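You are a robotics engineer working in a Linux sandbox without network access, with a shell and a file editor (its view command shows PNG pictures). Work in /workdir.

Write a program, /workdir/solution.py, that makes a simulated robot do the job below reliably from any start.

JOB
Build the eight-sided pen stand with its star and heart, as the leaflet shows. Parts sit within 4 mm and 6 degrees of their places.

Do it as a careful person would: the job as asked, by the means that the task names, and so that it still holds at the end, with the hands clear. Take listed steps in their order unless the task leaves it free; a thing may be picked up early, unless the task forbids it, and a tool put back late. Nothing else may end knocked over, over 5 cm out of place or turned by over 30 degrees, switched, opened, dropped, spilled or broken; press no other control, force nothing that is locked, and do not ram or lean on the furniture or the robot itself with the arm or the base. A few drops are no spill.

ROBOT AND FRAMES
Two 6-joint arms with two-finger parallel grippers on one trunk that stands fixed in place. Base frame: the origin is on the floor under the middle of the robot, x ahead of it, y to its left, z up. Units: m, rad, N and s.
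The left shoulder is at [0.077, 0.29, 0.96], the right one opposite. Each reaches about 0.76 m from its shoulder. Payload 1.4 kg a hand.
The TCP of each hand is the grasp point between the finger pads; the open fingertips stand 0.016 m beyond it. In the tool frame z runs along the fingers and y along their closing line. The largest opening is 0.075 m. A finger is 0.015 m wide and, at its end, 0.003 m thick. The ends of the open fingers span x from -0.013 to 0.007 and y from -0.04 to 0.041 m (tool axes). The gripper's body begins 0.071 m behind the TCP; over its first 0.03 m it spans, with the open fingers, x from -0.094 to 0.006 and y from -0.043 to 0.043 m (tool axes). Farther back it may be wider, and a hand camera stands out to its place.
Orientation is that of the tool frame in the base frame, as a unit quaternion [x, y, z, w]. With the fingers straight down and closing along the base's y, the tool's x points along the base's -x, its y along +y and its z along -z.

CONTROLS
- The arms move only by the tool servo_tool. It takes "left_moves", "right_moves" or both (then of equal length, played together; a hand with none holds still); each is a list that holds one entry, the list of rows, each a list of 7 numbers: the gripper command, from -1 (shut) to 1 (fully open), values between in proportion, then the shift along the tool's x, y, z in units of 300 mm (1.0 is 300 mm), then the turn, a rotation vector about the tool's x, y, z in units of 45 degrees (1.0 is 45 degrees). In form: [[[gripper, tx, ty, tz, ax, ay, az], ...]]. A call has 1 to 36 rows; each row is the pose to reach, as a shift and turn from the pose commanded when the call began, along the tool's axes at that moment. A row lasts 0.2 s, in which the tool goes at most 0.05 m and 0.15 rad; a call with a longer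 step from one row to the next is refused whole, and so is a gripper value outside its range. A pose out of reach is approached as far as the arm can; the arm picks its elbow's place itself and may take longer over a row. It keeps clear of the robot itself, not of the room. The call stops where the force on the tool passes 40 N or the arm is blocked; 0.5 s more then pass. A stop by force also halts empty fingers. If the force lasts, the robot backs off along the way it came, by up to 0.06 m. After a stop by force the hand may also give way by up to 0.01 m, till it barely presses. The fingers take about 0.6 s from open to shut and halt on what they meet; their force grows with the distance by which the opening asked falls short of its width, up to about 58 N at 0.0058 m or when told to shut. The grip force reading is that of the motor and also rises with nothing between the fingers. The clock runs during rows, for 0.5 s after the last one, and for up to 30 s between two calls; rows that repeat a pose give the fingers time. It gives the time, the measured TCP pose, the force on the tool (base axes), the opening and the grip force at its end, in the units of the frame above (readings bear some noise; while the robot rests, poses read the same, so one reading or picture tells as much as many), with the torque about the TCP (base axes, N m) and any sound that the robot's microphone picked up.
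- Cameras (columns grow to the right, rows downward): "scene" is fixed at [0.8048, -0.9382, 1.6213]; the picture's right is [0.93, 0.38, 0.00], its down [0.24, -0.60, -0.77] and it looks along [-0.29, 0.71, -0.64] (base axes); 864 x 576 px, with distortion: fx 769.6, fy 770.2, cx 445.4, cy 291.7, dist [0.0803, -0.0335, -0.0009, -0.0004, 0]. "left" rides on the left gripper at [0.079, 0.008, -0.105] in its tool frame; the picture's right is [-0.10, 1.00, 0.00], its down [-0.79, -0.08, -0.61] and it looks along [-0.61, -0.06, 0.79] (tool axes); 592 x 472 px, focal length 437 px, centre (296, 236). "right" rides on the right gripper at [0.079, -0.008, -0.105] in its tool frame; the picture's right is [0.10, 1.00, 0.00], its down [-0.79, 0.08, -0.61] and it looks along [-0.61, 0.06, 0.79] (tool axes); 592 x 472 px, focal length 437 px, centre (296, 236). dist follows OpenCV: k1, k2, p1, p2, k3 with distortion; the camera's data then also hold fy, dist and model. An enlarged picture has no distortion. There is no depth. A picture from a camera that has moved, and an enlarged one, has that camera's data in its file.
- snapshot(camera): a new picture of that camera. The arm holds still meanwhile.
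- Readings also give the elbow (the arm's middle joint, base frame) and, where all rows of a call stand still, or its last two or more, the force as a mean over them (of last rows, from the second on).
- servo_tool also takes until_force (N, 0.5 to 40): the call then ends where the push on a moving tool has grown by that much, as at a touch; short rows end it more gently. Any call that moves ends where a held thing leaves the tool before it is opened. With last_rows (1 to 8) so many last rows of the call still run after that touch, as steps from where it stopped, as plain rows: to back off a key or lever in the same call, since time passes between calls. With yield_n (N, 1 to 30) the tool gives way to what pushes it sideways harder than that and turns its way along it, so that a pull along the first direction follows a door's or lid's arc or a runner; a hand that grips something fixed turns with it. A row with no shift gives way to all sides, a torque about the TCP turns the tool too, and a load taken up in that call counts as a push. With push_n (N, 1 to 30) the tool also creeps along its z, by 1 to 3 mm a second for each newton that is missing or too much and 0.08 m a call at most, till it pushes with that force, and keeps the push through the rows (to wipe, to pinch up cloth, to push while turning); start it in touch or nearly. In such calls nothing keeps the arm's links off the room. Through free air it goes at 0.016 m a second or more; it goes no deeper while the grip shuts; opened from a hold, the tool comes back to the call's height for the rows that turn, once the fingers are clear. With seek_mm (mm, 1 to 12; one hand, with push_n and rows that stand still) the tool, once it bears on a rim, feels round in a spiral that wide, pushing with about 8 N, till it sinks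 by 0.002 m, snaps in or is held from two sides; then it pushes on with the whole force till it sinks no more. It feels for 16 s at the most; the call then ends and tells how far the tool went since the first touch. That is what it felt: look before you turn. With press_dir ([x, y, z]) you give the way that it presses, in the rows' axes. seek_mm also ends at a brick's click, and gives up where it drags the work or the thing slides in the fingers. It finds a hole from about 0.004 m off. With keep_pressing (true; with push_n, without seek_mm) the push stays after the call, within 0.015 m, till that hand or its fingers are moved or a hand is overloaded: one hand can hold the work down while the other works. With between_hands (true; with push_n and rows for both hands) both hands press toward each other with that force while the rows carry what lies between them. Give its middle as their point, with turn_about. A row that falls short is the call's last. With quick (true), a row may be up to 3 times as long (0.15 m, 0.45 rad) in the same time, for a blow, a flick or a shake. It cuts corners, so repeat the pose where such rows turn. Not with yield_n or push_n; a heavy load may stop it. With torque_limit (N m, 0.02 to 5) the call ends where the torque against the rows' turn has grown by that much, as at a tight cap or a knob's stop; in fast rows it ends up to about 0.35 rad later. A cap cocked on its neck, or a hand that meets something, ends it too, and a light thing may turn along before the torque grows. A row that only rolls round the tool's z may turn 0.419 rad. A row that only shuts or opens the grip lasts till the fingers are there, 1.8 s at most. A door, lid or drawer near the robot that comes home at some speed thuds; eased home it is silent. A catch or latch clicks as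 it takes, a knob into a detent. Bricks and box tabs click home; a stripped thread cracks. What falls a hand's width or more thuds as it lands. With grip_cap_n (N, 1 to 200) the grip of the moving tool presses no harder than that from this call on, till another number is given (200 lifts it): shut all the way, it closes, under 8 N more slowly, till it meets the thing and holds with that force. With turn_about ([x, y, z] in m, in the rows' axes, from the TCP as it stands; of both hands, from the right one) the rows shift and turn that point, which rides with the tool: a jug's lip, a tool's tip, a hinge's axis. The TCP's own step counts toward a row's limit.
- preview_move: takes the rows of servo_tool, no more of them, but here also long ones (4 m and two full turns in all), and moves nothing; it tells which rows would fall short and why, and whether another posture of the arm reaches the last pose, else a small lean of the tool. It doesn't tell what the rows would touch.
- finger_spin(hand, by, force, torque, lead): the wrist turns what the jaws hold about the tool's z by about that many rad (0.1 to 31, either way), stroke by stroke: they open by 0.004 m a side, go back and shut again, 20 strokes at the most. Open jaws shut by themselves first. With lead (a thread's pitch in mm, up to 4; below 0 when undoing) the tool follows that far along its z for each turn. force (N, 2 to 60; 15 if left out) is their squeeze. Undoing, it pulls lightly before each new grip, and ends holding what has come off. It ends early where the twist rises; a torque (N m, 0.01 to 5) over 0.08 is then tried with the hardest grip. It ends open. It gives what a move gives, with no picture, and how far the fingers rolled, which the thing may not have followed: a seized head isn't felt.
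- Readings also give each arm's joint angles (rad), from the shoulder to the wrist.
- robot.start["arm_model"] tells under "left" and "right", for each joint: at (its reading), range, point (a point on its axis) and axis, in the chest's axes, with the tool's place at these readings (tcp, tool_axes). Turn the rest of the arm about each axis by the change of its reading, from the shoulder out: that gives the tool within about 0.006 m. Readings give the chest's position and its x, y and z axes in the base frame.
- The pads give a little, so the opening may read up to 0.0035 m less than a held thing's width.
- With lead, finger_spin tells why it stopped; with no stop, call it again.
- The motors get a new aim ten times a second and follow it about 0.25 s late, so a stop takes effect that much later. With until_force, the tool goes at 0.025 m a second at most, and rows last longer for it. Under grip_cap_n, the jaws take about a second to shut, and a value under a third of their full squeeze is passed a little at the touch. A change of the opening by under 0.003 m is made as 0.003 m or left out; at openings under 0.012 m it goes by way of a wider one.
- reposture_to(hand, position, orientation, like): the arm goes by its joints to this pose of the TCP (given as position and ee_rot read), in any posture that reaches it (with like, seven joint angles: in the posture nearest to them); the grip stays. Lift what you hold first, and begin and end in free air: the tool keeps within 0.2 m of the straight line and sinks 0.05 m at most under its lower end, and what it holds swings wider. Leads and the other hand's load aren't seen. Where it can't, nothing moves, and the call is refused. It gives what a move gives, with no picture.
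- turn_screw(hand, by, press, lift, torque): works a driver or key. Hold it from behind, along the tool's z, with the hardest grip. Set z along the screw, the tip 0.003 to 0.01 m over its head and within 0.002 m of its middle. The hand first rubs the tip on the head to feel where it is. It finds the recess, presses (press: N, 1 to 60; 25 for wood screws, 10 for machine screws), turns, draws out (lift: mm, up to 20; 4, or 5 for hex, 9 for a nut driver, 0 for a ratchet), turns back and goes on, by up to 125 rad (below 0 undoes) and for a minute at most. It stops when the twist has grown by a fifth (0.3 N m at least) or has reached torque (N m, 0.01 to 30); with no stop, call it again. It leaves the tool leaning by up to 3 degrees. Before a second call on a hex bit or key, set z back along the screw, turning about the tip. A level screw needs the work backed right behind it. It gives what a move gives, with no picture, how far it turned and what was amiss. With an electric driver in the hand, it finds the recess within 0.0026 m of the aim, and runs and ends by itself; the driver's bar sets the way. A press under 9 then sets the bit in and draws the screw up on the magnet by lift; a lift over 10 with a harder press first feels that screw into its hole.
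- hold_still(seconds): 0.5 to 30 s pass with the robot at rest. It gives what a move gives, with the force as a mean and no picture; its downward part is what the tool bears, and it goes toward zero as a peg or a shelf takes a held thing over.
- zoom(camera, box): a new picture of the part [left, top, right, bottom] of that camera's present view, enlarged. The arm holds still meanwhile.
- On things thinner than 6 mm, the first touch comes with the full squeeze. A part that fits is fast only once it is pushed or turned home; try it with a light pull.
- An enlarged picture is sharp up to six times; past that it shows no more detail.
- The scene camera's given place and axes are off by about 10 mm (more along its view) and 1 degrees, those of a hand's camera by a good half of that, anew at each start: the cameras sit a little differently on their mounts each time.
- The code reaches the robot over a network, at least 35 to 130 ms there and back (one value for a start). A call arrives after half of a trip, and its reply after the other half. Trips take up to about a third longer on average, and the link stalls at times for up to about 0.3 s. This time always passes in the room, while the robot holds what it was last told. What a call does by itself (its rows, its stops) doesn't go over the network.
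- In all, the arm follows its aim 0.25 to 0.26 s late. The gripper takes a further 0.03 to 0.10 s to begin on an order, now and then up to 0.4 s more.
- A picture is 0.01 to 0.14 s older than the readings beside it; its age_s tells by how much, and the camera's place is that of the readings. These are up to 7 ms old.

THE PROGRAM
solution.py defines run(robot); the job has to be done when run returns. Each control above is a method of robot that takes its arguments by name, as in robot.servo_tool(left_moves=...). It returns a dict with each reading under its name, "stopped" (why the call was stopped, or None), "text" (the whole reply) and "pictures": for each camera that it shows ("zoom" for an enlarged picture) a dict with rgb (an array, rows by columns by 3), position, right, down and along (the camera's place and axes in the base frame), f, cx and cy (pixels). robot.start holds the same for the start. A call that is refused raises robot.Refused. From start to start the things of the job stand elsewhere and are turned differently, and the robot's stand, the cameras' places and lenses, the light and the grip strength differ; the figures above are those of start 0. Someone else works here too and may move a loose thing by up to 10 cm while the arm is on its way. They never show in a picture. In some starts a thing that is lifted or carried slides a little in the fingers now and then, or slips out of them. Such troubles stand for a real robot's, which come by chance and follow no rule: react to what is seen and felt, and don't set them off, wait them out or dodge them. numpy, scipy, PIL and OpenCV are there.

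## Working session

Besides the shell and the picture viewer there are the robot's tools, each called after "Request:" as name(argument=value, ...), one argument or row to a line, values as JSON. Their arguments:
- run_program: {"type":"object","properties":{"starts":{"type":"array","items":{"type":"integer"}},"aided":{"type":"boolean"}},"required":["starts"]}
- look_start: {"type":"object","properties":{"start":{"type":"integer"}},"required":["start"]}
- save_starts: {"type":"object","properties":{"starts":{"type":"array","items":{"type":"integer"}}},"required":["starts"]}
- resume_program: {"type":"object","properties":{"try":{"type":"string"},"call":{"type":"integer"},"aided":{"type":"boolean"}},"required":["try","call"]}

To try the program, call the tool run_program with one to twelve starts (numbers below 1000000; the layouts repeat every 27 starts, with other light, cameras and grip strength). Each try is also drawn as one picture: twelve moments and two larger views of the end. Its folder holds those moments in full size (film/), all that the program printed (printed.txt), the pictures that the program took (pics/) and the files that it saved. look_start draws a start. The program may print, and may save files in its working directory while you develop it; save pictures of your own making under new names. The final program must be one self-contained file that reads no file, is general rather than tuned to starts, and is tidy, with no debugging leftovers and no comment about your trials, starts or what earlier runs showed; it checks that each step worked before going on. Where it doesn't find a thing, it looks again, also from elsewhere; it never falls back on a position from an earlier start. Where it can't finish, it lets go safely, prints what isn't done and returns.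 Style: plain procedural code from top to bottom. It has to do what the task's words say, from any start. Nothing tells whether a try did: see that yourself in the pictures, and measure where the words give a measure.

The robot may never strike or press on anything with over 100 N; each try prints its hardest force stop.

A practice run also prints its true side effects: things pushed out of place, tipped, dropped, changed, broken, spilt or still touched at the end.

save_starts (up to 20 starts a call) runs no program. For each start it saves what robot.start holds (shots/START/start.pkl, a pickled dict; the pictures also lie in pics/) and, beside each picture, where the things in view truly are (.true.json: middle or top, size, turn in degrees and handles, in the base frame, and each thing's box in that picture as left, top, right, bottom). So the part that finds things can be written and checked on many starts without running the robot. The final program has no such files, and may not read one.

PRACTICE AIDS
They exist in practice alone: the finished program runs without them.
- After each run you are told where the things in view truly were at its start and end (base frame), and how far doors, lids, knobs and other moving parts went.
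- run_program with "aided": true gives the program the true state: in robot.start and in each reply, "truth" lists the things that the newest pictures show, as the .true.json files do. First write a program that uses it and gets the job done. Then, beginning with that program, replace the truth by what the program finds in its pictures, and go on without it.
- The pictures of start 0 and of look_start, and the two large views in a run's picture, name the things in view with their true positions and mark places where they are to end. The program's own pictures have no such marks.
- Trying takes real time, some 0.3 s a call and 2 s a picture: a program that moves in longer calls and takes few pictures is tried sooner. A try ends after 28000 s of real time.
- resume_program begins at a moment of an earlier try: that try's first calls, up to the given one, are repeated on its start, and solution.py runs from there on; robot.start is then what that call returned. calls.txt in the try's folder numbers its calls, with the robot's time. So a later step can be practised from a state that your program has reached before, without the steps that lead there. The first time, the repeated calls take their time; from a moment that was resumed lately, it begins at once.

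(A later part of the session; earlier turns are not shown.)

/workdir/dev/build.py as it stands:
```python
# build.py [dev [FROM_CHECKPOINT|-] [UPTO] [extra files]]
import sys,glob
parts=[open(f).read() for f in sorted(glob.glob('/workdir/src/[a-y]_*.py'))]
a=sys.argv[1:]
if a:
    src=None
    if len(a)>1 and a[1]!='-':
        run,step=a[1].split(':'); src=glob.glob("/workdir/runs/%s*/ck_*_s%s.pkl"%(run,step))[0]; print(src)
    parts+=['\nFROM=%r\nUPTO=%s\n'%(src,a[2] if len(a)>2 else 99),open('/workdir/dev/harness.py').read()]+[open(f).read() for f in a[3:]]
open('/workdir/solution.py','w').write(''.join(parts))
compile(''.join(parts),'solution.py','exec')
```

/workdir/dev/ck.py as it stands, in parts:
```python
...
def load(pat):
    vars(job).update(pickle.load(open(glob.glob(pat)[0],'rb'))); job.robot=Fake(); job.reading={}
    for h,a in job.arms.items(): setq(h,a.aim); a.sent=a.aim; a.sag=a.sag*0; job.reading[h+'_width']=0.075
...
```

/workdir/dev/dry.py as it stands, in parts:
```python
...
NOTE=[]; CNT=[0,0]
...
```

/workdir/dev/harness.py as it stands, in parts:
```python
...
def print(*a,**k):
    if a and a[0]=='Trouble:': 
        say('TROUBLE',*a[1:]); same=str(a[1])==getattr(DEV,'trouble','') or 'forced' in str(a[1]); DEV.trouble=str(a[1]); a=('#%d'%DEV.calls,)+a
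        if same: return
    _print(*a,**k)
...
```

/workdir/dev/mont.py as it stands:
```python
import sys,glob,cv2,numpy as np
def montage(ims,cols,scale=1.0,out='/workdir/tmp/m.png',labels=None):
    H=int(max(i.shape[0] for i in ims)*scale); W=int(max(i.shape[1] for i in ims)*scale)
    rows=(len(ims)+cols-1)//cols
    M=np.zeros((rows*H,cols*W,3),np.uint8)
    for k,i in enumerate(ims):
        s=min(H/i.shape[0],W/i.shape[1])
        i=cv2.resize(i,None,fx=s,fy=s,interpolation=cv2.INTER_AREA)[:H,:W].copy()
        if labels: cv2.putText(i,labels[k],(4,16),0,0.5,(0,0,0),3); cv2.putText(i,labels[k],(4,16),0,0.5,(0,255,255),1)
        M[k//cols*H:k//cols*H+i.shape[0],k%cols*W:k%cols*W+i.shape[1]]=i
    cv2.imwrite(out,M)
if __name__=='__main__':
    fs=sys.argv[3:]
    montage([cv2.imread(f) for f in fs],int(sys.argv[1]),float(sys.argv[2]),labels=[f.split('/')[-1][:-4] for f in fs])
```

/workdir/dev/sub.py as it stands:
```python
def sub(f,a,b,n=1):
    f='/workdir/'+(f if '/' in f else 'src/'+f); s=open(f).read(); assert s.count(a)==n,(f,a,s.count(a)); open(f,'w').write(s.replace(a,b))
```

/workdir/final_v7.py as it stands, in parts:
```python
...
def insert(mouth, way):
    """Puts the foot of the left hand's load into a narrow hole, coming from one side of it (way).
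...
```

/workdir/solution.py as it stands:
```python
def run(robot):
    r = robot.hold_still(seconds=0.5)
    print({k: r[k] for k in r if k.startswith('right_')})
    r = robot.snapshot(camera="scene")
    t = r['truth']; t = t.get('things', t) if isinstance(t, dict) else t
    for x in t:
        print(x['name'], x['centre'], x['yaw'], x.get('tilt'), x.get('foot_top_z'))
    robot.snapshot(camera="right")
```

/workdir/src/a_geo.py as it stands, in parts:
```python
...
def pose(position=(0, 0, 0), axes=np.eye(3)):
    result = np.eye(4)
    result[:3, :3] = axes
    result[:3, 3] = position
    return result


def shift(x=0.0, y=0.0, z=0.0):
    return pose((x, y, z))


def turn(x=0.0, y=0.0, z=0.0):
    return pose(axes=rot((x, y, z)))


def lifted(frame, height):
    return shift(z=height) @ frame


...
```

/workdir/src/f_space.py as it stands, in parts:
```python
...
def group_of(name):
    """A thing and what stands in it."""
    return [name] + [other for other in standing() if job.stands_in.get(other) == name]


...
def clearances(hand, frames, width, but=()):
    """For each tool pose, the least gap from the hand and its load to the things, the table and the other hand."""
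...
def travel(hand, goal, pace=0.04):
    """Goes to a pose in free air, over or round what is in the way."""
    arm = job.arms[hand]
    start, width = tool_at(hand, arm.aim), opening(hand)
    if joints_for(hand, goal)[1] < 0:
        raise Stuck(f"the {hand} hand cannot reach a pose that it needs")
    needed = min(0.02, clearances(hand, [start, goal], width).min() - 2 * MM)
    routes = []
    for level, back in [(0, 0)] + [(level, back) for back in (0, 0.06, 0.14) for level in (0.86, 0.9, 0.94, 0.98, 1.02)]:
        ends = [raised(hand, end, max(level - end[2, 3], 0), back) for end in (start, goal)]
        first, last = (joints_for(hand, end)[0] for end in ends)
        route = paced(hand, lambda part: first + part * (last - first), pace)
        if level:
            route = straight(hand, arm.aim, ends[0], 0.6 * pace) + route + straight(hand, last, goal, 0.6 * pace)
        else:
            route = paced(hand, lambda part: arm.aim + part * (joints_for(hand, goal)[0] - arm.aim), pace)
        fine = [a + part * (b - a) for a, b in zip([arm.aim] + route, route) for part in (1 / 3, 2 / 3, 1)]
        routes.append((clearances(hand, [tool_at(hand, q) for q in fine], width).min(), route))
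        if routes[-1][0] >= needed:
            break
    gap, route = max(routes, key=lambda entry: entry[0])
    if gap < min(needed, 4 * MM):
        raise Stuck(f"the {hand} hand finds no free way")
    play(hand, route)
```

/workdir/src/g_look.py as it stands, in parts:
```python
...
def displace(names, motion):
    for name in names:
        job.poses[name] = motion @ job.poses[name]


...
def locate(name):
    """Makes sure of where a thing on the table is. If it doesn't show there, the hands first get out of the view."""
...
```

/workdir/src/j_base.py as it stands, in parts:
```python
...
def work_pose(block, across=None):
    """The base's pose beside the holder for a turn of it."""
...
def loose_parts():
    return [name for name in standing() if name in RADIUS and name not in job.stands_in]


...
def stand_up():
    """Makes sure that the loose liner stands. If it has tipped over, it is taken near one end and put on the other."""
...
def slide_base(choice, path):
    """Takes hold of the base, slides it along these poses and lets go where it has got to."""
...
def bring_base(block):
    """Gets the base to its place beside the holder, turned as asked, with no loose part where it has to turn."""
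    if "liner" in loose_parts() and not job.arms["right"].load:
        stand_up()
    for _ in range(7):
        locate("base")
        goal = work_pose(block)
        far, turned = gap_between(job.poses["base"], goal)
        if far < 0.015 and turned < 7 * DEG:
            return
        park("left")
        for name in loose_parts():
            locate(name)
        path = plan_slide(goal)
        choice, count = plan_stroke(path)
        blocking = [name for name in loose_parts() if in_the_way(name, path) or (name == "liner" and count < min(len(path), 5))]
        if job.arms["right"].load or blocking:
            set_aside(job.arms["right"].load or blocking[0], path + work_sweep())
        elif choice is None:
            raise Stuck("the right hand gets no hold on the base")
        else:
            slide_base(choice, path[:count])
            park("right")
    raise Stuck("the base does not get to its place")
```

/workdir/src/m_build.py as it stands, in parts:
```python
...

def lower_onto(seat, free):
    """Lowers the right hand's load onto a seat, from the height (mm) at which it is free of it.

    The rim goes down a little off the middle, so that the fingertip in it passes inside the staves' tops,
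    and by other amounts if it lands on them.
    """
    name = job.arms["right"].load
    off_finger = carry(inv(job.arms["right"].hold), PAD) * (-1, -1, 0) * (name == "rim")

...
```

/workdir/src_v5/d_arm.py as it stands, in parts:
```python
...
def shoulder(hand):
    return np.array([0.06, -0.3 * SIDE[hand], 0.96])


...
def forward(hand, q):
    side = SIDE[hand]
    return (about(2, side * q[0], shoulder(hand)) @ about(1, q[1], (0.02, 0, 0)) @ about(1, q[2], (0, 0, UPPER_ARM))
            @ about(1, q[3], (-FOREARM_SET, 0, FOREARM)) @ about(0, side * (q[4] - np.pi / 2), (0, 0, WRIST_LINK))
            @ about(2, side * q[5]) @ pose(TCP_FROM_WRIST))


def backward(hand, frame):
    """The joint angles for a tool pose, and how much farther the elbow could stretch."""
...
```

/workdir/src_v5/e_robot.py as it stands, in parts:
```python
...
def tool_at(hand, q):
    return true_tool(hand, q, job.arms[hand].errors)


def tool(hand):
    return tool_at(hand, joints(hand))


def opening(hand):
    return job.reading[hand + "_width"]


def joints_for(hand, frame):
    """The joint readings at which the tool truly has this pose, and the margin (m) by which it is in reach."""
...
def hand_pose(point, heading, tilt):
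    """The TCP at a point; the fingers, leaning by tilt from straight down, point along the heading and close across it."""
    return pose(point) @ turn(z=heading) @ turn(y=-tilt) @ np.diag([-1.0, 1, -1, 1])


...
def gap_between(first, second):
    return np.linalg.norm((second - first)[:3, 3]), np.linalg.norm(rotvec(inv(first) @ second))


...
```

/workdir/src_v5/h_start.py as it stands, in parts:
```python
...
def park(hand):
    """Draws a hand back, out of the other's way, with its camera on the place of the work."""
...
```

```bash
cd /workdir && cp solution.py tmp/probe_truth.py && cp final_v7.py solution.py && cat dev/lib.py && sed -n 60,120p dev/dry.py && grep -n "^def tool_at" -B30 -A45 solution.py && grep -n "^def park" -A25 solution.py && grep -n "travel(" solution.py
```

```text
import sys,pickle,json,glob,time
sys.path.insert(0,'/workdir/dev')
for _f in sorted(glob.glob('/workdir/src/[a-y]_*.py')): exec(compile(open(_f).read(),_f,'exec'))
from mont import montage
np.set_printoptions(precision=4,suppress=True,linewidth=200)
def overlay(view,things,others=[],s=1,reach=2):
    im=np.clip(view['rgb'][...,::-1]*170,0,255).astype(np.uint8)
    im=cv2.resize(im,None,fx=s,fy=s,interpolation=cv2.INTER_CUBIC)
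    o=outline_of(view,things,others)
    if len(o[0])==0: return im
    f,w=find_edges(view,o,reach)
    for u,ww in zip(project(view,o[0]),w):
        cv2.circle(im,tuple((((u+0.5)*s-0.5)*16).astype(int)),16,(0,255,0) if ww>0.1 else (255,0,0),-1,cv2.LINE_AA,4)
    return im
PAL=np.array([(160,160,160),(30,30,30),(200,0,200),(180,130,255),(0,0,255),(30,90,170),(170,220,240),(0,255,255),(0,180,0)],np.uint8)
def classim(view): return PAL[view['classes']]
def truth_of(s): return json.load(open(glob.glob(f'/workdir/shots/{s}/pics/*scene.true.json')[0]))['things']
def true_things(tr):
    out=[]
    for t in tr:
        k={'pen stand base':'base','card liner':'liner','eight-sided rim':'rim','card star':'star','card heart':'heart','plain stave':'plain','green stave':'green','stave holder':'holder'}.get(t['name'])
        if not k: continue
        F=pose(t['centre'])@turn(z=t['yaw']*DEG)@turn(x=-t['tilt']*DEG)@shift(0.026 if k=='base' else 0,0,-t['size'][2]/2)
        out.append((k,F))
    return out
    names=['holder','star','heart']+STAVES
    for n,(k,F) in zip(names,full_holder(H)):
        job.poses[n]=F; job.kinds[n]=k if k!='stave' else min((t for t in TT if t[0] in('plain','green')),key=lambda t:np.linalg.norm(t[1][:3,3]-F[:3,3]))[0]
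    job.stands_in={n:'holder' for n in names[1:]}
    for n in('liner','base','rim'): job.kinds[n]=n; job.poses[n]=T[n]
    choose_work_place(); park('right'); park('left'); rimpos=None
    try:
        for aim,step,args in STEPS[1:]:
            if args[:1]==('rim',): rimpos=job.poses['rim']
            if args[:1]==('liner',): linpos=job.poses['liner']
            step(*args); NOTE.append('|')
    except Stuck as e: NOTE.append('STUCK '+str(e))
    print(s,'y%.0f'%(job.across*1000),' '.join(NOTE).replace(' | ','|'),CNT,'%.0fs'%(time.time()-t0),flush=True)
    X,Y=np.meshgrid(np.arange(-120,640,2),np.arange(260,-300,-2)); P=carry(H,np.stack([X,Y,0*X],-1)*MM)
    U=project(v,P).astype(np.float32); im=cv2.remap(pic['rgb'][...,::-1],U[...,0],U[...,1],cv2.INTER_LINEAR).copy()
    px=lambda p:((carry(inv(H),p)[...,:2]/MM-(-120,260))/(2,-2)).astype(np.int32)
    for i,path in enumerate(PATHS):
        for F in path[::3]+path[-1:]: cv2.polylines(im,[px(carry(F,np.c_[box(-104,52,-52,52),[0]*4]*MM))],True,[(255,0,0),(0,150,0),(0,0,255),(0,0,0)][i%4],1)
    if rimpos is not None: cv2.circle(im,tuple(px(rimpos[:3,3])),21,(200,0,200),2); cv2.circle(im,tuple(px(linpos[:3,3])),14,(0,200,255),2)
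    ims.append(im)
montage(ims,5,1,labels=sys.argv[1:] or [str(i) for i in range(20)])
520-    return mount @ pose(errors[6:9], rot(errors[9:12]))
521-
522-
523-# ---------------------------------------------------------------- moving the arms
524-
525-job = SimpleNamespace()
526-SHAKE = np.array([0.012, 0.03, -0.03, 0.025, 0.012, 0.012])
527-LAG = np.array([0.0042, 0.017, 0.012, 0.014, 0.0075, 0.005])
528-FULL_OPENING = 0.075
529-
530-
531-class Stuck(Exception):
532-    """A step cannot be finished."""
533-
534-
535-def call(control, **arguments):
536-    reply = getattr(job.robot, control)(**arguments)
537-    if "left_position" in reply:
538-        job.reading = reply
539-    return reply
540-
541-
542-def read_tool(hand):
543-    return pose(job.reading[hand + "_position"], Rotation.from_quat(job.reading[hand + "_ee_rot"]).as_matrix())
544-
545-
546-def joints(hand):
547-    return backward(hand, read_tool(hand))[0]
548-
549-
550:def tool_at(hand, q):
551-    return true_tool(hand, q, job.arms[hand].errors)
552-
553-
554-def tool(hand):
555-    return tool_at(hand, joints(hand))
556-
557-
558-def opening(hand):
559-    return job.reading[hand + "_width"]
560-
561-
562-def joints_for(hand, frame):
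563-    """The joint readings at which the tool truly has this pose, and the margin (m) by which it is in reach."""
564-    errors = job.arms[hand].errors
565-    q, slack = backward(hand, inv(foot_of(errors)) @ frame)
566-    q = q - errors[:6]
567-    wrist = carry(frame, -TCP_FROM_WRIST)[:2]
568-    off_body = min(np.hypot(*(wrist - shoulder(hand)[:2])) - 0.17, np.hypot(*wrist) - 0.19)
569-    stretch = backward(hand, forward(hand, q))[1] if q[2] > 0.3 else -0.01
570-    return q, min(slack, stretch, 0.1 * np.minimum(q - JOINT_LOW, JOINT_HIGH - q).min(), off_body)
571-
572-
573-def in_reach(hand, frames):
574-    return all(joints_for(hand, frame)[1] > 6 * MM for frame in frames)
575-
576-
577-def hand_pose(point, heading, tilt):
578-    """The TCP at a point; the fingers, leaning by tilt from straight down, point along the heading and close across it."""
579-    return pose(point) @ turn(z=heading) @ turn(y=-tilt) @ np.diag([-1.0, 1, -1, 1])
580-
581-
582-def bearing(hand, point):
583-    return np.arctan2(*(point - shoulder(hand))[1::-1])
584-
585-
586-def send(hand, commands, **options):
587-    """Sends joint angles as rows."""
588-    arm = job.arms[hand]
589-    while len(commands):
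590-        steps = [inv(forward(hand, arm.sent)) @ forward(hand, q) for q in commands[:36]]
591-        count = next((k for k, step in enumerate(steps) if np.linalg.norm(rotvec(step)) > 2.6), len(steps))
592-        rows = [[float(x) for x in (arm.grip, *step[:3, 3] / 0.3, *rotvec(step) / (45 * DEG))] for step in steps[:count]]
593-        reply = call("servo_tool", **{hand + "_moves": [rows]}, **options)
594-        arm.sent, commands = commands[count - 1], commands[count:]
595-        if reply["stopped"] or "out of reach" in reply["text"]:
1058:def park(hand):
1059-    """Draws a hand back, out of the other's way, with its camera on the place of the work."""
1060-    arm = job.arms[hand]
1061-    spot = shoulder(hand) + 0.26 * turn(z=-18 * DEG)[:3, 0] + 0.04 * UP
1062-    goal = hand_pose(spot, np.arctan2(*(job.focus - spot)[1::-1]), 15 * DEG)
1063-    if gap_between(tool_at(hand, arm.aim), goal)[0] > 0.02:
1064-        travel(hand, goal)
1065-    if not arm.load and opening(hand) < 0.07:
1066-        grip(hand, FULL_OPENING)
1067-
1068-
1069-def find_holder():
1070-    """Finds the holder, and by it corrects the scene camera and tells the plain staves from the green ones."""
1071-    names = ["holder", "star", "heart"] + STAVES
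1072-    for name, (kind, frame) in zip(names, full_holder(shift(z=TABLE))):
1073-        job.kinds[name], job.poses[name] = kind, frame
1074-    job.stands_in = {name: "holder" for name in names[1:]}
1075-    if not find("holder", [0.02, 0.02, 0.01, 1 * DEG, 1 * DEG, 10 * DEG]):
1076-        raise Stuck("the holder is not to be seen")
1077-    seen = job.poses["holder"]
1078-    levelling = about(2, yaw_of(seen), (*seen[:2, 3], TABLE)) @ inv(seen)
1079-    job.scene_camera = levelling @ job.scene_camera
1080-    displace(names, levelling)
1081-    view = look("scene", points_of(things_of(names)), 0.01)
1082-    aim_camera(view, things_of(names), [], 0.015)
1083-    job.scene_camera = view["camera"]
762:def travel(hand, goal, pace=0.04):
907:        travel(hand, goals[0])
965:        travel("left", goals[0])
1064:        travel(hand, goal)
1207:    travel(hand, raised(hand, grasp, 0.045, 0.03 if name == "liner" else 0.0))
1409:    travel("right", raised("right", goal, 0.04, 0))
1600:    travel(hand, raised(hand, grasp, 0.05, 0))
1632:    travel(hand, raised(hand, goal, 0.04, 0))
1663:    travel("right", right)
1668:    travel("left", left @ shift(z=-0.1))
1823:    travel("right", raised("right", at(free), 0.03, 0))
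1869:    travel("left", raised("left", at(-3, 32, 0, 1), 0.026, 0))
```

```bash
cd /workdir && ls shots | sort -n | tr '\n' ' '; ls src; ls runs/*/ck_*_s11.pkl | awk -F'[/_]' '{n=$3; sub("start","",n); if (n%27==9) print}' | tail -5
cat > tmp/k360.py <<'EOF'
exec(open('dev/lib.py').read())
import itertools
class Fake:
    class Refused(Exception): pass
fs=[f for f in sorted(glob.glob('runs/0[5-7]*/ck_*_s11.pkl')) if int(f.split('/')[1].split('start')[1])%27==9]
ck=pickle.load(open(fs[-1],'rb')); print(fs[-1]); vars(job).update(ck)
def setq(hand,q):
    T=forward(hand,q); job.reading[hand+'_position']=T[:3,3]; job.reading[hand+'_ee_rot']=Rotation.from_matrix(T[:3,:3]).as_quat()
job.reading={'left_width':0.075,'right_width':0.012}
B=pose((0.572,-0.017,TABLE))@turn(z=16*DEG)@shift(0.026,0,0)
displace(group_of('base'),B@inv(job.poses['base']))
displace(group_of('holder'),pose((0.488,0.112,TABLE))@turn(z=-37*DEG)@inv(job.poses['holder']))
a=job.arms['right']; a.errors[:]=0; job.arms['left'].errors[:]=0
setq('left',backward('left',hand_pose(shoulder('left')+0.26*turn(z=-18*DEG)[:3,0]+0.04*UP,0,15*DEG))[0])
T0=pose([0.6971,-0.071,0.7829],Rotation.from_quat([-0.208,0.878,0.099,0.419]).as_matrix())
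T1=pose([0.5801,0.0097,0.9038],Rotation.from_quat([-0.122,0.885,0.035,0.447]).as_matrix())
R0=pose((0.716,-0.099,0.762))@turn(z=27*DEG)
a.load='rim'; a.hold=inv(T0)@R0
def play(hand,route):
    fr=[tool_at(hand,q) for q in route]; g=clearances(hand,fr,0.012)
    g2=clearances(hand,[lifted(f,-0.02) for f in fr],0.012)
    for f,x,y in zip(fr,g,g2): print((f[:3,3]*1000).round(),'%.0f %.0f'%(x/MM,y/MM))
for up in (0.019,0.01):
    S=lifted(T0,up); a.aim=joints_for('right',S)[0]; setq('right',joints_for('right',T0)[0])
    print('ends',clearances('right',[S,lifted(T1,0.008)],0.012), joints_for('right',S)[1])
    travel('right',lifted(T1,0.008))
EOF
python3 tmp/k360.py; sed -n 440,449p runs/080_start360/calls.txt
```

```text
0 1 2 3 4 5 6 7 8 9 10 11 12 13 14 15 16 17 18 19 344 345 346 400 401 402 403 404 405 406 407 408 409 410 411 412 413 414 415 416 417 418 419 434 435 452 461 462 479 488 489 506 515 516 533 542 543 560 569 570 587 596 597 a_geo.py
b_shapes.py
c_vision.py
d_arm.py
e_robot.py
f_space.py
g_look.py
g_room.py
h_start.py
i_handle.py
j_base.py
k_fallen.py
m_build.py
y_run.py
runs/033_start63/ck_433_s11.pkl
runs/036_start90/ck_548_s11.pkl
runs/040_start144/ck_460_s11.pkl
runs/066_start414/ck_440_s11.pkl
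runs/068_start414/ck_524_s11.pkl
runs/068_start414/ck_524_s11.pkl
ends [0.0181 0.0226] 0.016509927589388074
[697. -71. 807.] 18 18
[695. -72. 820.] 19 18
[693. -72. 840.] 18 18
[691. -73. 862.] 24 17
[689. -74. 882.] 34 24
[688. -74. 895.] 49 32
[688. -74. 900.] 49 34
[682. -67. 901.] 42 30
[666. -48. 903.] 26 24
[640. -24. 906.] 18 -1
[612.  -5. 909.] 20 1
[589.   6. 911.] 22 2
[580.  10. 912.] 23 3
[580.  10. 912.] 23 3
[580.  10. 912.] 23 3
ends [0.0181 0.0226] 0.01692526672707123
[697. -71. 797.] 18 16
[696. -71. 809.] 19 18
[694. -72. 826.] 19 19
[692. -73. 846.] 17 17
[691. -73. 867.] 29 16
[689. -74. 884.] 34 26
[688. -74. 896.] 49 32
[688. -74. 900.] 49 34
[682. -67. 901.] 42 30
[666. -48. 903.] 26 24
[640. -24. 906.] 18 -1
[612.  -5. 909.] 20 1
[589.   6. 911.] 22 2
[580.  10. 912.] 23 3
[580.  10. 912.] 23 3
[580.  10. 912.] 23 3
440 737.3 s servo_tool
441 742.3 s servo_tool
442 747.1 s servo_tool
443 747.1 s zoom
444 749.0 s servo_tool
445 750.7 s servo_tool
446 753.1 s servo_tool
447 755.2 s servo_tool
448 759.1 s servo_tool
449 759.1 s zoom
```

```bash
cd /workdir && cat > tmp/droop.py <<'EOF'
exec(open('dev/lib.py').read())
from collections import defaultdict
S=defaultdict(list)
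for f in sorted(glob.glob('runs/0[5-7]*/log.pkl')):
    L=pickle.load(open(f,'rb')); prev={}
    for e in L:
        h=e['hand']
        if 'by' in e and 'travel' in e['by'] and h in prev:
            by=[x for x in e['by'] if x not in('g','play','send')]; p=prev[h]
            k=by[by.index('travel')-1] if by.index('travel') else '?'
            d0=(forward(h,p['aim'])-forward(h,p['q']))[2,3]; d1=(forward(h,e['aim'])-forward(h,e['q']))[2,3]
            ld=(e['load'] or '-').split()[0]
            S[(k,h,ld)].append((d0/MM,d1/MM,np.hypot(*(forward(h,p['q'])[:3,3]-shoulder(h))[:2])))
        prev[h]=e
for k,v in sorted(S.items()):
    v=np.array(v)
    if len(v)>3: print(k,len(v),'start',np.percentile(v[:,0],[5,50,90,100]).round(),'end',np.percentile(v[:,1],[5,50,90,100]).round())
v=np.array(S[('lower_onto','right','rim')]); print(v[np.argsort(v[:,2])][::3].round(2).T)
EOF
python3 tmp/droop.py
```

```text
('insert', 'left', 'heart') 22 start [-2.  1.  2.  4.] end [-2. -0.  2.  2.]
('insert', 'left', 'star') 23 start [-2. -1.  0.  5.] end [-3.  1.  8. 12.]
('insert', 'left', 'stave') 235 start [-3. -1.  0.  2.] end [-5.  0.  5. 16.]
('learn_arm', 'left', '-') 212 start [-1.  1.  2. 10.] end [-1.  1.  3. 10.]
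('learn_arm', 'right', '-') 190 start [-1.  1.  2.  8.] end [-0.  1.  4.  9.]
('lower_onto', 'right', 'liner') 41 start [-4.  2.  6. 17.] end [-0.  1.  4.  6.]
('lower_onto', 'right', 'rim') 24 start [ 0.  3.  8. 19.] end [-6.  2.  4.  6.]
('park', 'left', '-') 176 start [-1.  1.  3.  5.] end [-2. -1. -0.  1.]
('park', 'left', 'stave') 9 start [-5. -1.  1.  2.] end [-2. -1.  0.  0.]
('park', 'right', '-') 314 start [-3.  1.  4. 11.] end [-4. -1.  0. 14.]
('park', 'right', 'liner') 8 start [-0.  2.  3.  4.] end [-4. -3. -1.  0.]
('pinch', 'left', '-') 272 start [-2. -1.  1.  4.] end [-2.  0.  3.  9.]
('pinch', 'right', '-') 276 start [-6. -1.  0. 13.] end [-7. -2.  2.  8.]
('set_aside', 'right', 'liner') 10 start [ 1.  4. 10. 10.] end [-7.  0.  3.  3.]
('set_aside', 'right', 'rim') 18 start [-1.  1.  4.  5.] end [-0.  2.  4.  6.]
[[ 0.5   3.67  1.47  2.65  2.32  6.18  6.42  7.31]
 [ 1.92  2.59  1.58  3.65  1.32  1.22  6.1  -5.86]
 [ 0.49  0.55  0.57  0.59  0.61  0.64  0.65  0.67]]
```

```bash
cd /workdir && python3 dev/build.py && cmp solution.py final_v7.py && cp -r src tmp/src_v7 && python3 - <<'EOF'
import sys; sys.path.insert(0,'dev')
from sub import sub
import inspect; print(inspect.getsource(sub))
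EOF
grep -n "def travel" src/*.py; grep -n "def bring_base" src/*.py
```

```text
def sub(f,a,b,n=1):
    f='/workdir/'+(f if '/' in f else 'src/'+f); s=open(f).read(); assert s.count(a)==n,(f,a,s.count(a)); open(f,'w').write(s.replace(a,b))

src/f_space.py:84:def travel(hand, goal, pace=0.04):
src/j_base.py:196:def bring_base(block):
```

```bash
cd /workdir && cat > tmp/dry_travel.py <<'EOF'
EOF
(python3 dev/dry.py $(seq 0 19) > tmp/dry_v7.txt 2>&1 &) ; sleep 5; python3 - <<'EOF'
import sys; sys.path.insert(0,'dev')
from sub import sub
sub('f_space.py','''    """Goes to a pose in free air, over or round what is in the way."""
    arm = job.arms[hand]
    start, width = tool_at(hand, arm.aim), opening(hand)
''','''    """Goes to a pose in free air, over or round what is in the way. An arm that hangs below its aim gets more room on the way."""
    arm = job.arms[hand]
    start, width = tool_at(hand, arm.aim), opening(hand)
    droop = max(start[2, 3] - tool(hand)[2, 3], 0)
''')
sub('f_space.py','''        fine = [a + part * (b - a) for a, b in zip([arm.aim] + route, route) for part in (1 / 3, 2 / 3, 1)]
        routes.append((clearances(hand, [tool_at(hand, q) for q in fine], width).min(), route))
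''','''        frames = [tool_at(hand, a + part * (b - a)) for a, b in zip([arm.aim] + route, route) for part in (1 / 3, 2 / 3, 1)]
        sunk = [lifted(frame, -min(2 * droop, *(np.hypot(*(frame - end)[:2, 3]) for end in (start, goal)))) for frame in frames]
        routes.append((clearances(hand, frames + sunk, width).min(), route))
''')
sub('j_base.py','''    """Gets the base to its place beside the holder, turned as asked, with no loose part where it has to turn."""
    if "liner" in loose_parts() and not job.arms["right"].load:
        stand_up()
    for _ in range(7):
        locate("base")
        goal = work_pose(block)
        far, turned = gap_between(job.poses["base"], goal)
        if far < 0.015 and turned < 7 * DEG:
            return
''','''    """Gets the base to its place beside the holder, turned as asked, with no loose part where it has to turn.

    A short stroke can be lost in the play of the stave that is held; then nearly there will do.
    """
    if "liner" in loose_parts() and not job.arms["right"].load:
        stand_up()
    miss_before = np.inf
    for _ in range(7):
        locate("base")
        goal = work_pose(block)
        miss = np.divide(gap_between(job.poses["base"], goal), (0.015, 7 * DEG)).max()
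        if miss < 1 or miss_before - 0.2 < miss < 1.7:
            return
''')
sub('j_base.py','''            slide_base(choice, path[:count])
            park("right")
''','''            slide_base(choice, path[:count])
            park("right")
            miss_before = miss
''')
EOF
python3 tmp/k360.py; grep -n "^def lifted" -A4 src/*.py; awk '{ if (length($0)>140) print FILENAME": "FNR": "length($0) }' src/*.py | head
```

```text
runs/068_start414/ck_524_s11.pkl
ends [0.0181 0.0226] 0.016509927589388074
[697. -71. 804.] 18 18
[695. -72. 811.] 19 18
[693. -73. 823.] 17 17
[689. -74. 838.] 16 16
[685. -75. 856.] 20 17
[681. -77. 877.] 33 20
[676. -79. 900.] 39 31
[671. -80. 922.] 161 39
[666. -82. 945.] 184 164
[662. -84. 965.] 200 185
[658. -85. 984.] 200 200
[655. -86. 999.] 200 200
[ 652.  -87. 1011.] 200 200
[ 651.  -88. 1018.] 200 200
[ 650.  -88. 1020.] 200 200
[ 645.  -77. 1020.] 200 200
[ 630.  -51. 1019.] 200 200
[ 608.  -21. 1019.] 200 200
[ 588.    2. 1020.] 200 200
[ 580.   10. 1020.] 200 200
[ 580.   10. 1016.] 200 200
[ 580.   10. 1004.] 200 200
[580.  10. 987.] 200 200
[580.  10. 966.] 200 184
[580.  10. 945.] 184 36
[580.  10. 928.] 38 18
[580.  10. 916.] 27 7
[580.  10. 912.] 23 3
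ends [0.0181 0.0226] 0.01692526672707123
[697. -71. 796.] 18 16
[695. -72. 807.] 19 18
[693. -72. 823.] 18 18
[691. -73. 844.] 16 16
[688. -74. 866.] 29 18
[685. -75. 889.] 36 30
[682. -76. 910.] 48 37
[680. -77. 926.] 165 48
[679. -78. 936.] 176 58
[678. -78. 940.] 179 159
[673. -70. 940.] 179 40
[659. -51. 940.] 179 32
[635. -27. 940.] 51 31
[609.  -7. 940.] 51 31
[588.   6. 940.] 51 31
[580.  10. 940.] 51 31
[580.  10. 926.] 37 17
[580.  10. 912.] 23 3
src/a_geo.py:46:def lifted(frame, height):
src/a_geo.py-47-    return shift(z=height) @ frame
src/a_geo.py-48-
src/a_geo.py-49-
src/a_geo.py-50-def inv(frame):
```

```bash
cd /workdir && nproc && python3 - <<'EOF'
s=open('dev/dry.py').read()
s=s.replace("ims=[]\n","""import inspect,os
_src=open('/workdir/src/f_space.py').read(); _t=_src[_src.index('def travel'):]
_t=_t.replace('droop = max(start[2, 3] - tool(hand)[2, 3], 0)','droop = %s'%os.environ['DROOP']).replace('    play(hand, route)','    if gap<needed-0.003: NOTE.append("{gap %.0f of %.0f}"%(gap/MM,needed/MM))\\n    play(hand, route)')
exec(_t)
ims=[]
""",1)
open('tmp/dry_droop.py','w').write(s)
EOF
(DROOP=0.02 OMP_NUM_THREADS=1 python3 tmp/dry_droop.py $(seq 0 9) > tmp/dry_d1.txt 2>&1 &); (DROOP=0.02 OMP_NUM_THREADS=1 python3 tmp/dry_droop.py $(seq 10 19) > tmp/dry_d2.txt 2>&1 &) ; DROOP=0.02 OMP_NUM_THREADS=1 timeout 560 python3 tmp/dry_droop.py 400 401 402 403 404 344 345 346 > tmp/dry_d3.txt 2>&1; for f in tmp/dry_v7.txt tmp/dry_d?.txt; do echo $f; python3 - $f <<'EOF'
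import re,sys
for l in open(sys.argv[1]):
    print(l.split()[0] if l.split() else '', re.findall(r'\{[^}]*\}|STUCK.*|LONG \S+ \S+|LIMIT\([^)]*\)|Error.*',l), re.findall(r'\[\d+, \d+\] \d+s',l))
EOF
done
```

```text
2
tmp/dry_v7.txt
0 [] ['[238, 2133] 7s']
1 [] ['[249, 2226] 8s']
2 [] ['[238, 2122] 12s']
3 [] ['[238, 2101] 16s']
4 [] ['[261, 2354] 16s']
5 [] ['[250, 2228] 18s']
6 [] ['[249, 2222] 19s']
7 [] ['[238, 2126] 14s']
8 [] ['[238, 2106] 16s']
9 [] ['[271, 2402] 16s']
10 [] ['[239, 2121] 16s']
11 [] ['[249, 2215] 18s']
12 [] ['[258, 2317] 20s']
13 [] ['[249, 2220] 17s']
14 [] ['[238, 2121] 15s']
15 [] ['[250, 2251] 18s']
16 [] ['[249, 2221] 17s']
tmp/dry_d1.txt
0 ['{gap 17 of 20}', '{gap 15 of 20}', '{gap 13 of 20}'] ['[239, 2289] 28s']
1 ['{gap 15 of 20}', '{gap 14 of 20}', '{gap 14 of 20}'] ['[250, 2407] 31s']
2 ['{gap 15 of 20}'] ['[239, 2276] 27s']
3 ['{gap 16 of 20}', '{gap 17 of 20}', '{gap 15 of 20}', '{gap 13 of 20}'] ['[239, 2262] 29s']
4 ['{gap 14 of 20}', '{gap 11 of 20}'] ['[261, 2529] 33s']
5 ['{gap 15 of 20}'] ['[251, 2400] 30s']
6 ['{gap 16 of 20}', '{gap 13 of 20}'] ['[250, 2384] 30s']
7 ['{gap 17 of 20}', '{gap 13 of 20}'] ['[239, 2306] 29s']
tmp/dry_d2.txt
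10 ['{gap 15 of 20}', '{gap 10 of 20}', '{gap 16 of 20}'] ['[240, 2296] 27s']
11 ['{gap 17 of 20}'] ['[250, 2372] 32s']
12 ['{gap 17 of 20}', '{gap 17 of 20}'] ['[258, 2489] 35s']
13 ['{gap 17 of 20}'] ['[249, 2398] 31s']
14 ['{gap 16 of 20}'] ['[239, 2276] 26s']
15 ['{gap 14 of 20}'] ['[251, 2410] 28s']
16 ['{gap 16 of 20}', '{gap 16 of 20}'] ['[249, 2389] 30s']
17 ['{gap 16 of 20}'] ['[250, 2404] 30s']
tmp/dry_d3.txt
400 ['{gap 17 of 20}', '{gap 16 of 20}', '{gap 16 of 20}'] ['[262, 2502] 31s']
401 ['{gap 13 of 20}'] ['[239, 2297] 27s']
402 ['{gap 13 of 20}'] ['[239, 2270] 27s']
403 ['{gap 17 of 20}'] ['[250, 2425] 29s']
404 ['{gap 17 of 20}'] ['[251, 2398] 31s']
344 ['{gap 15 of 20}', '{gap 11 of 20}'] ['[274, 2734] 43s']
345 ['{gap 13 of 20}', '{gap 6 of 20}', '{gap 9 of 20}'] ['[252, 2410] 33s']
346 ['{gap 17 of 20}', '{gap 16 of 20}', '{gap 16 of 20}'] ['[262, 2502] 33s']
```

```bash
cd /workdir && sleep 60; python3 dev/build.py && cp solution.py final_v8.py && diff final_v7.py final_v8.py; grep -c "STUCK" tmp/dry_d?.txt tmp/dry_v7.txt; wc -l tmp/dry_d?.txt
```

```text
763c763
<     """Goes to a pose in free air, over or round what is in the way."""
---
>     """Goes to a pose in free air, over or round what is in the way. An arm that hangs below its aim gets more room on the way."""
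765a766
>     droop = max(start[2, 3] - tool(hand)[2, 3], 0)
778,779c779,781
<         fine = [a + part * (b - a) for a, b in zip([arm.aim] + route, route) for part in (1 / 3, 2 / 3, 1)]
<         routes.append((clearances(hand, [tool_at(hand, q) for q in fine], width).min(), route))
---
>         frames = [tool_at(hand, a + part * (b - a)) for a, b in zip([arm.aim] + route, route) for part in (1 / 3, 2 / 3, 1)]
>         sunk = [lifted(frame, -min(2 * droop, *(np.hypot(*(frame - end)[:2, 3]) for end in (start, goal)))) for frame in frames]
>         routes.append((clearances(hand, frames + sunk, width).min(), route))
1494c1496,1499
<     """Gets the base to its place beside the holder, turned as asked, with no loose part where it has to turn."""
---
>     """Gets the base to its place beside the holder, turned as asked, with no loose part where it has to turn.
> 
>     A short stroke can be lost in the play of the stave that is held; then nearly there will do.
>     """
1496a1502
>     miss_before = np.inf
1500,1501c1506,1507
<         far, turned = gap_between(job.poses["base"], goal)
<         if far < 0.015 and turned < 7 * DEG:
---
>         miss = np.divide(gap_between(job.poses["base"], goal), (0.015, 7 * DEG)).max()
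>         if miss < 1 or miss_before - 0.2 < miss < 1.7:
1515a1522
>             miss_before = miss
tmp/dry_d1.txt:0
tmp/dry_d2.txt:0
tmp/dry_d3.txt:0
tmp/dry_v7.txt:0
  10 tmp/dry_d1.txt
  10 tmp/dry_d2.txt
   8 tmp/dry_d3.txt
  28 total
```

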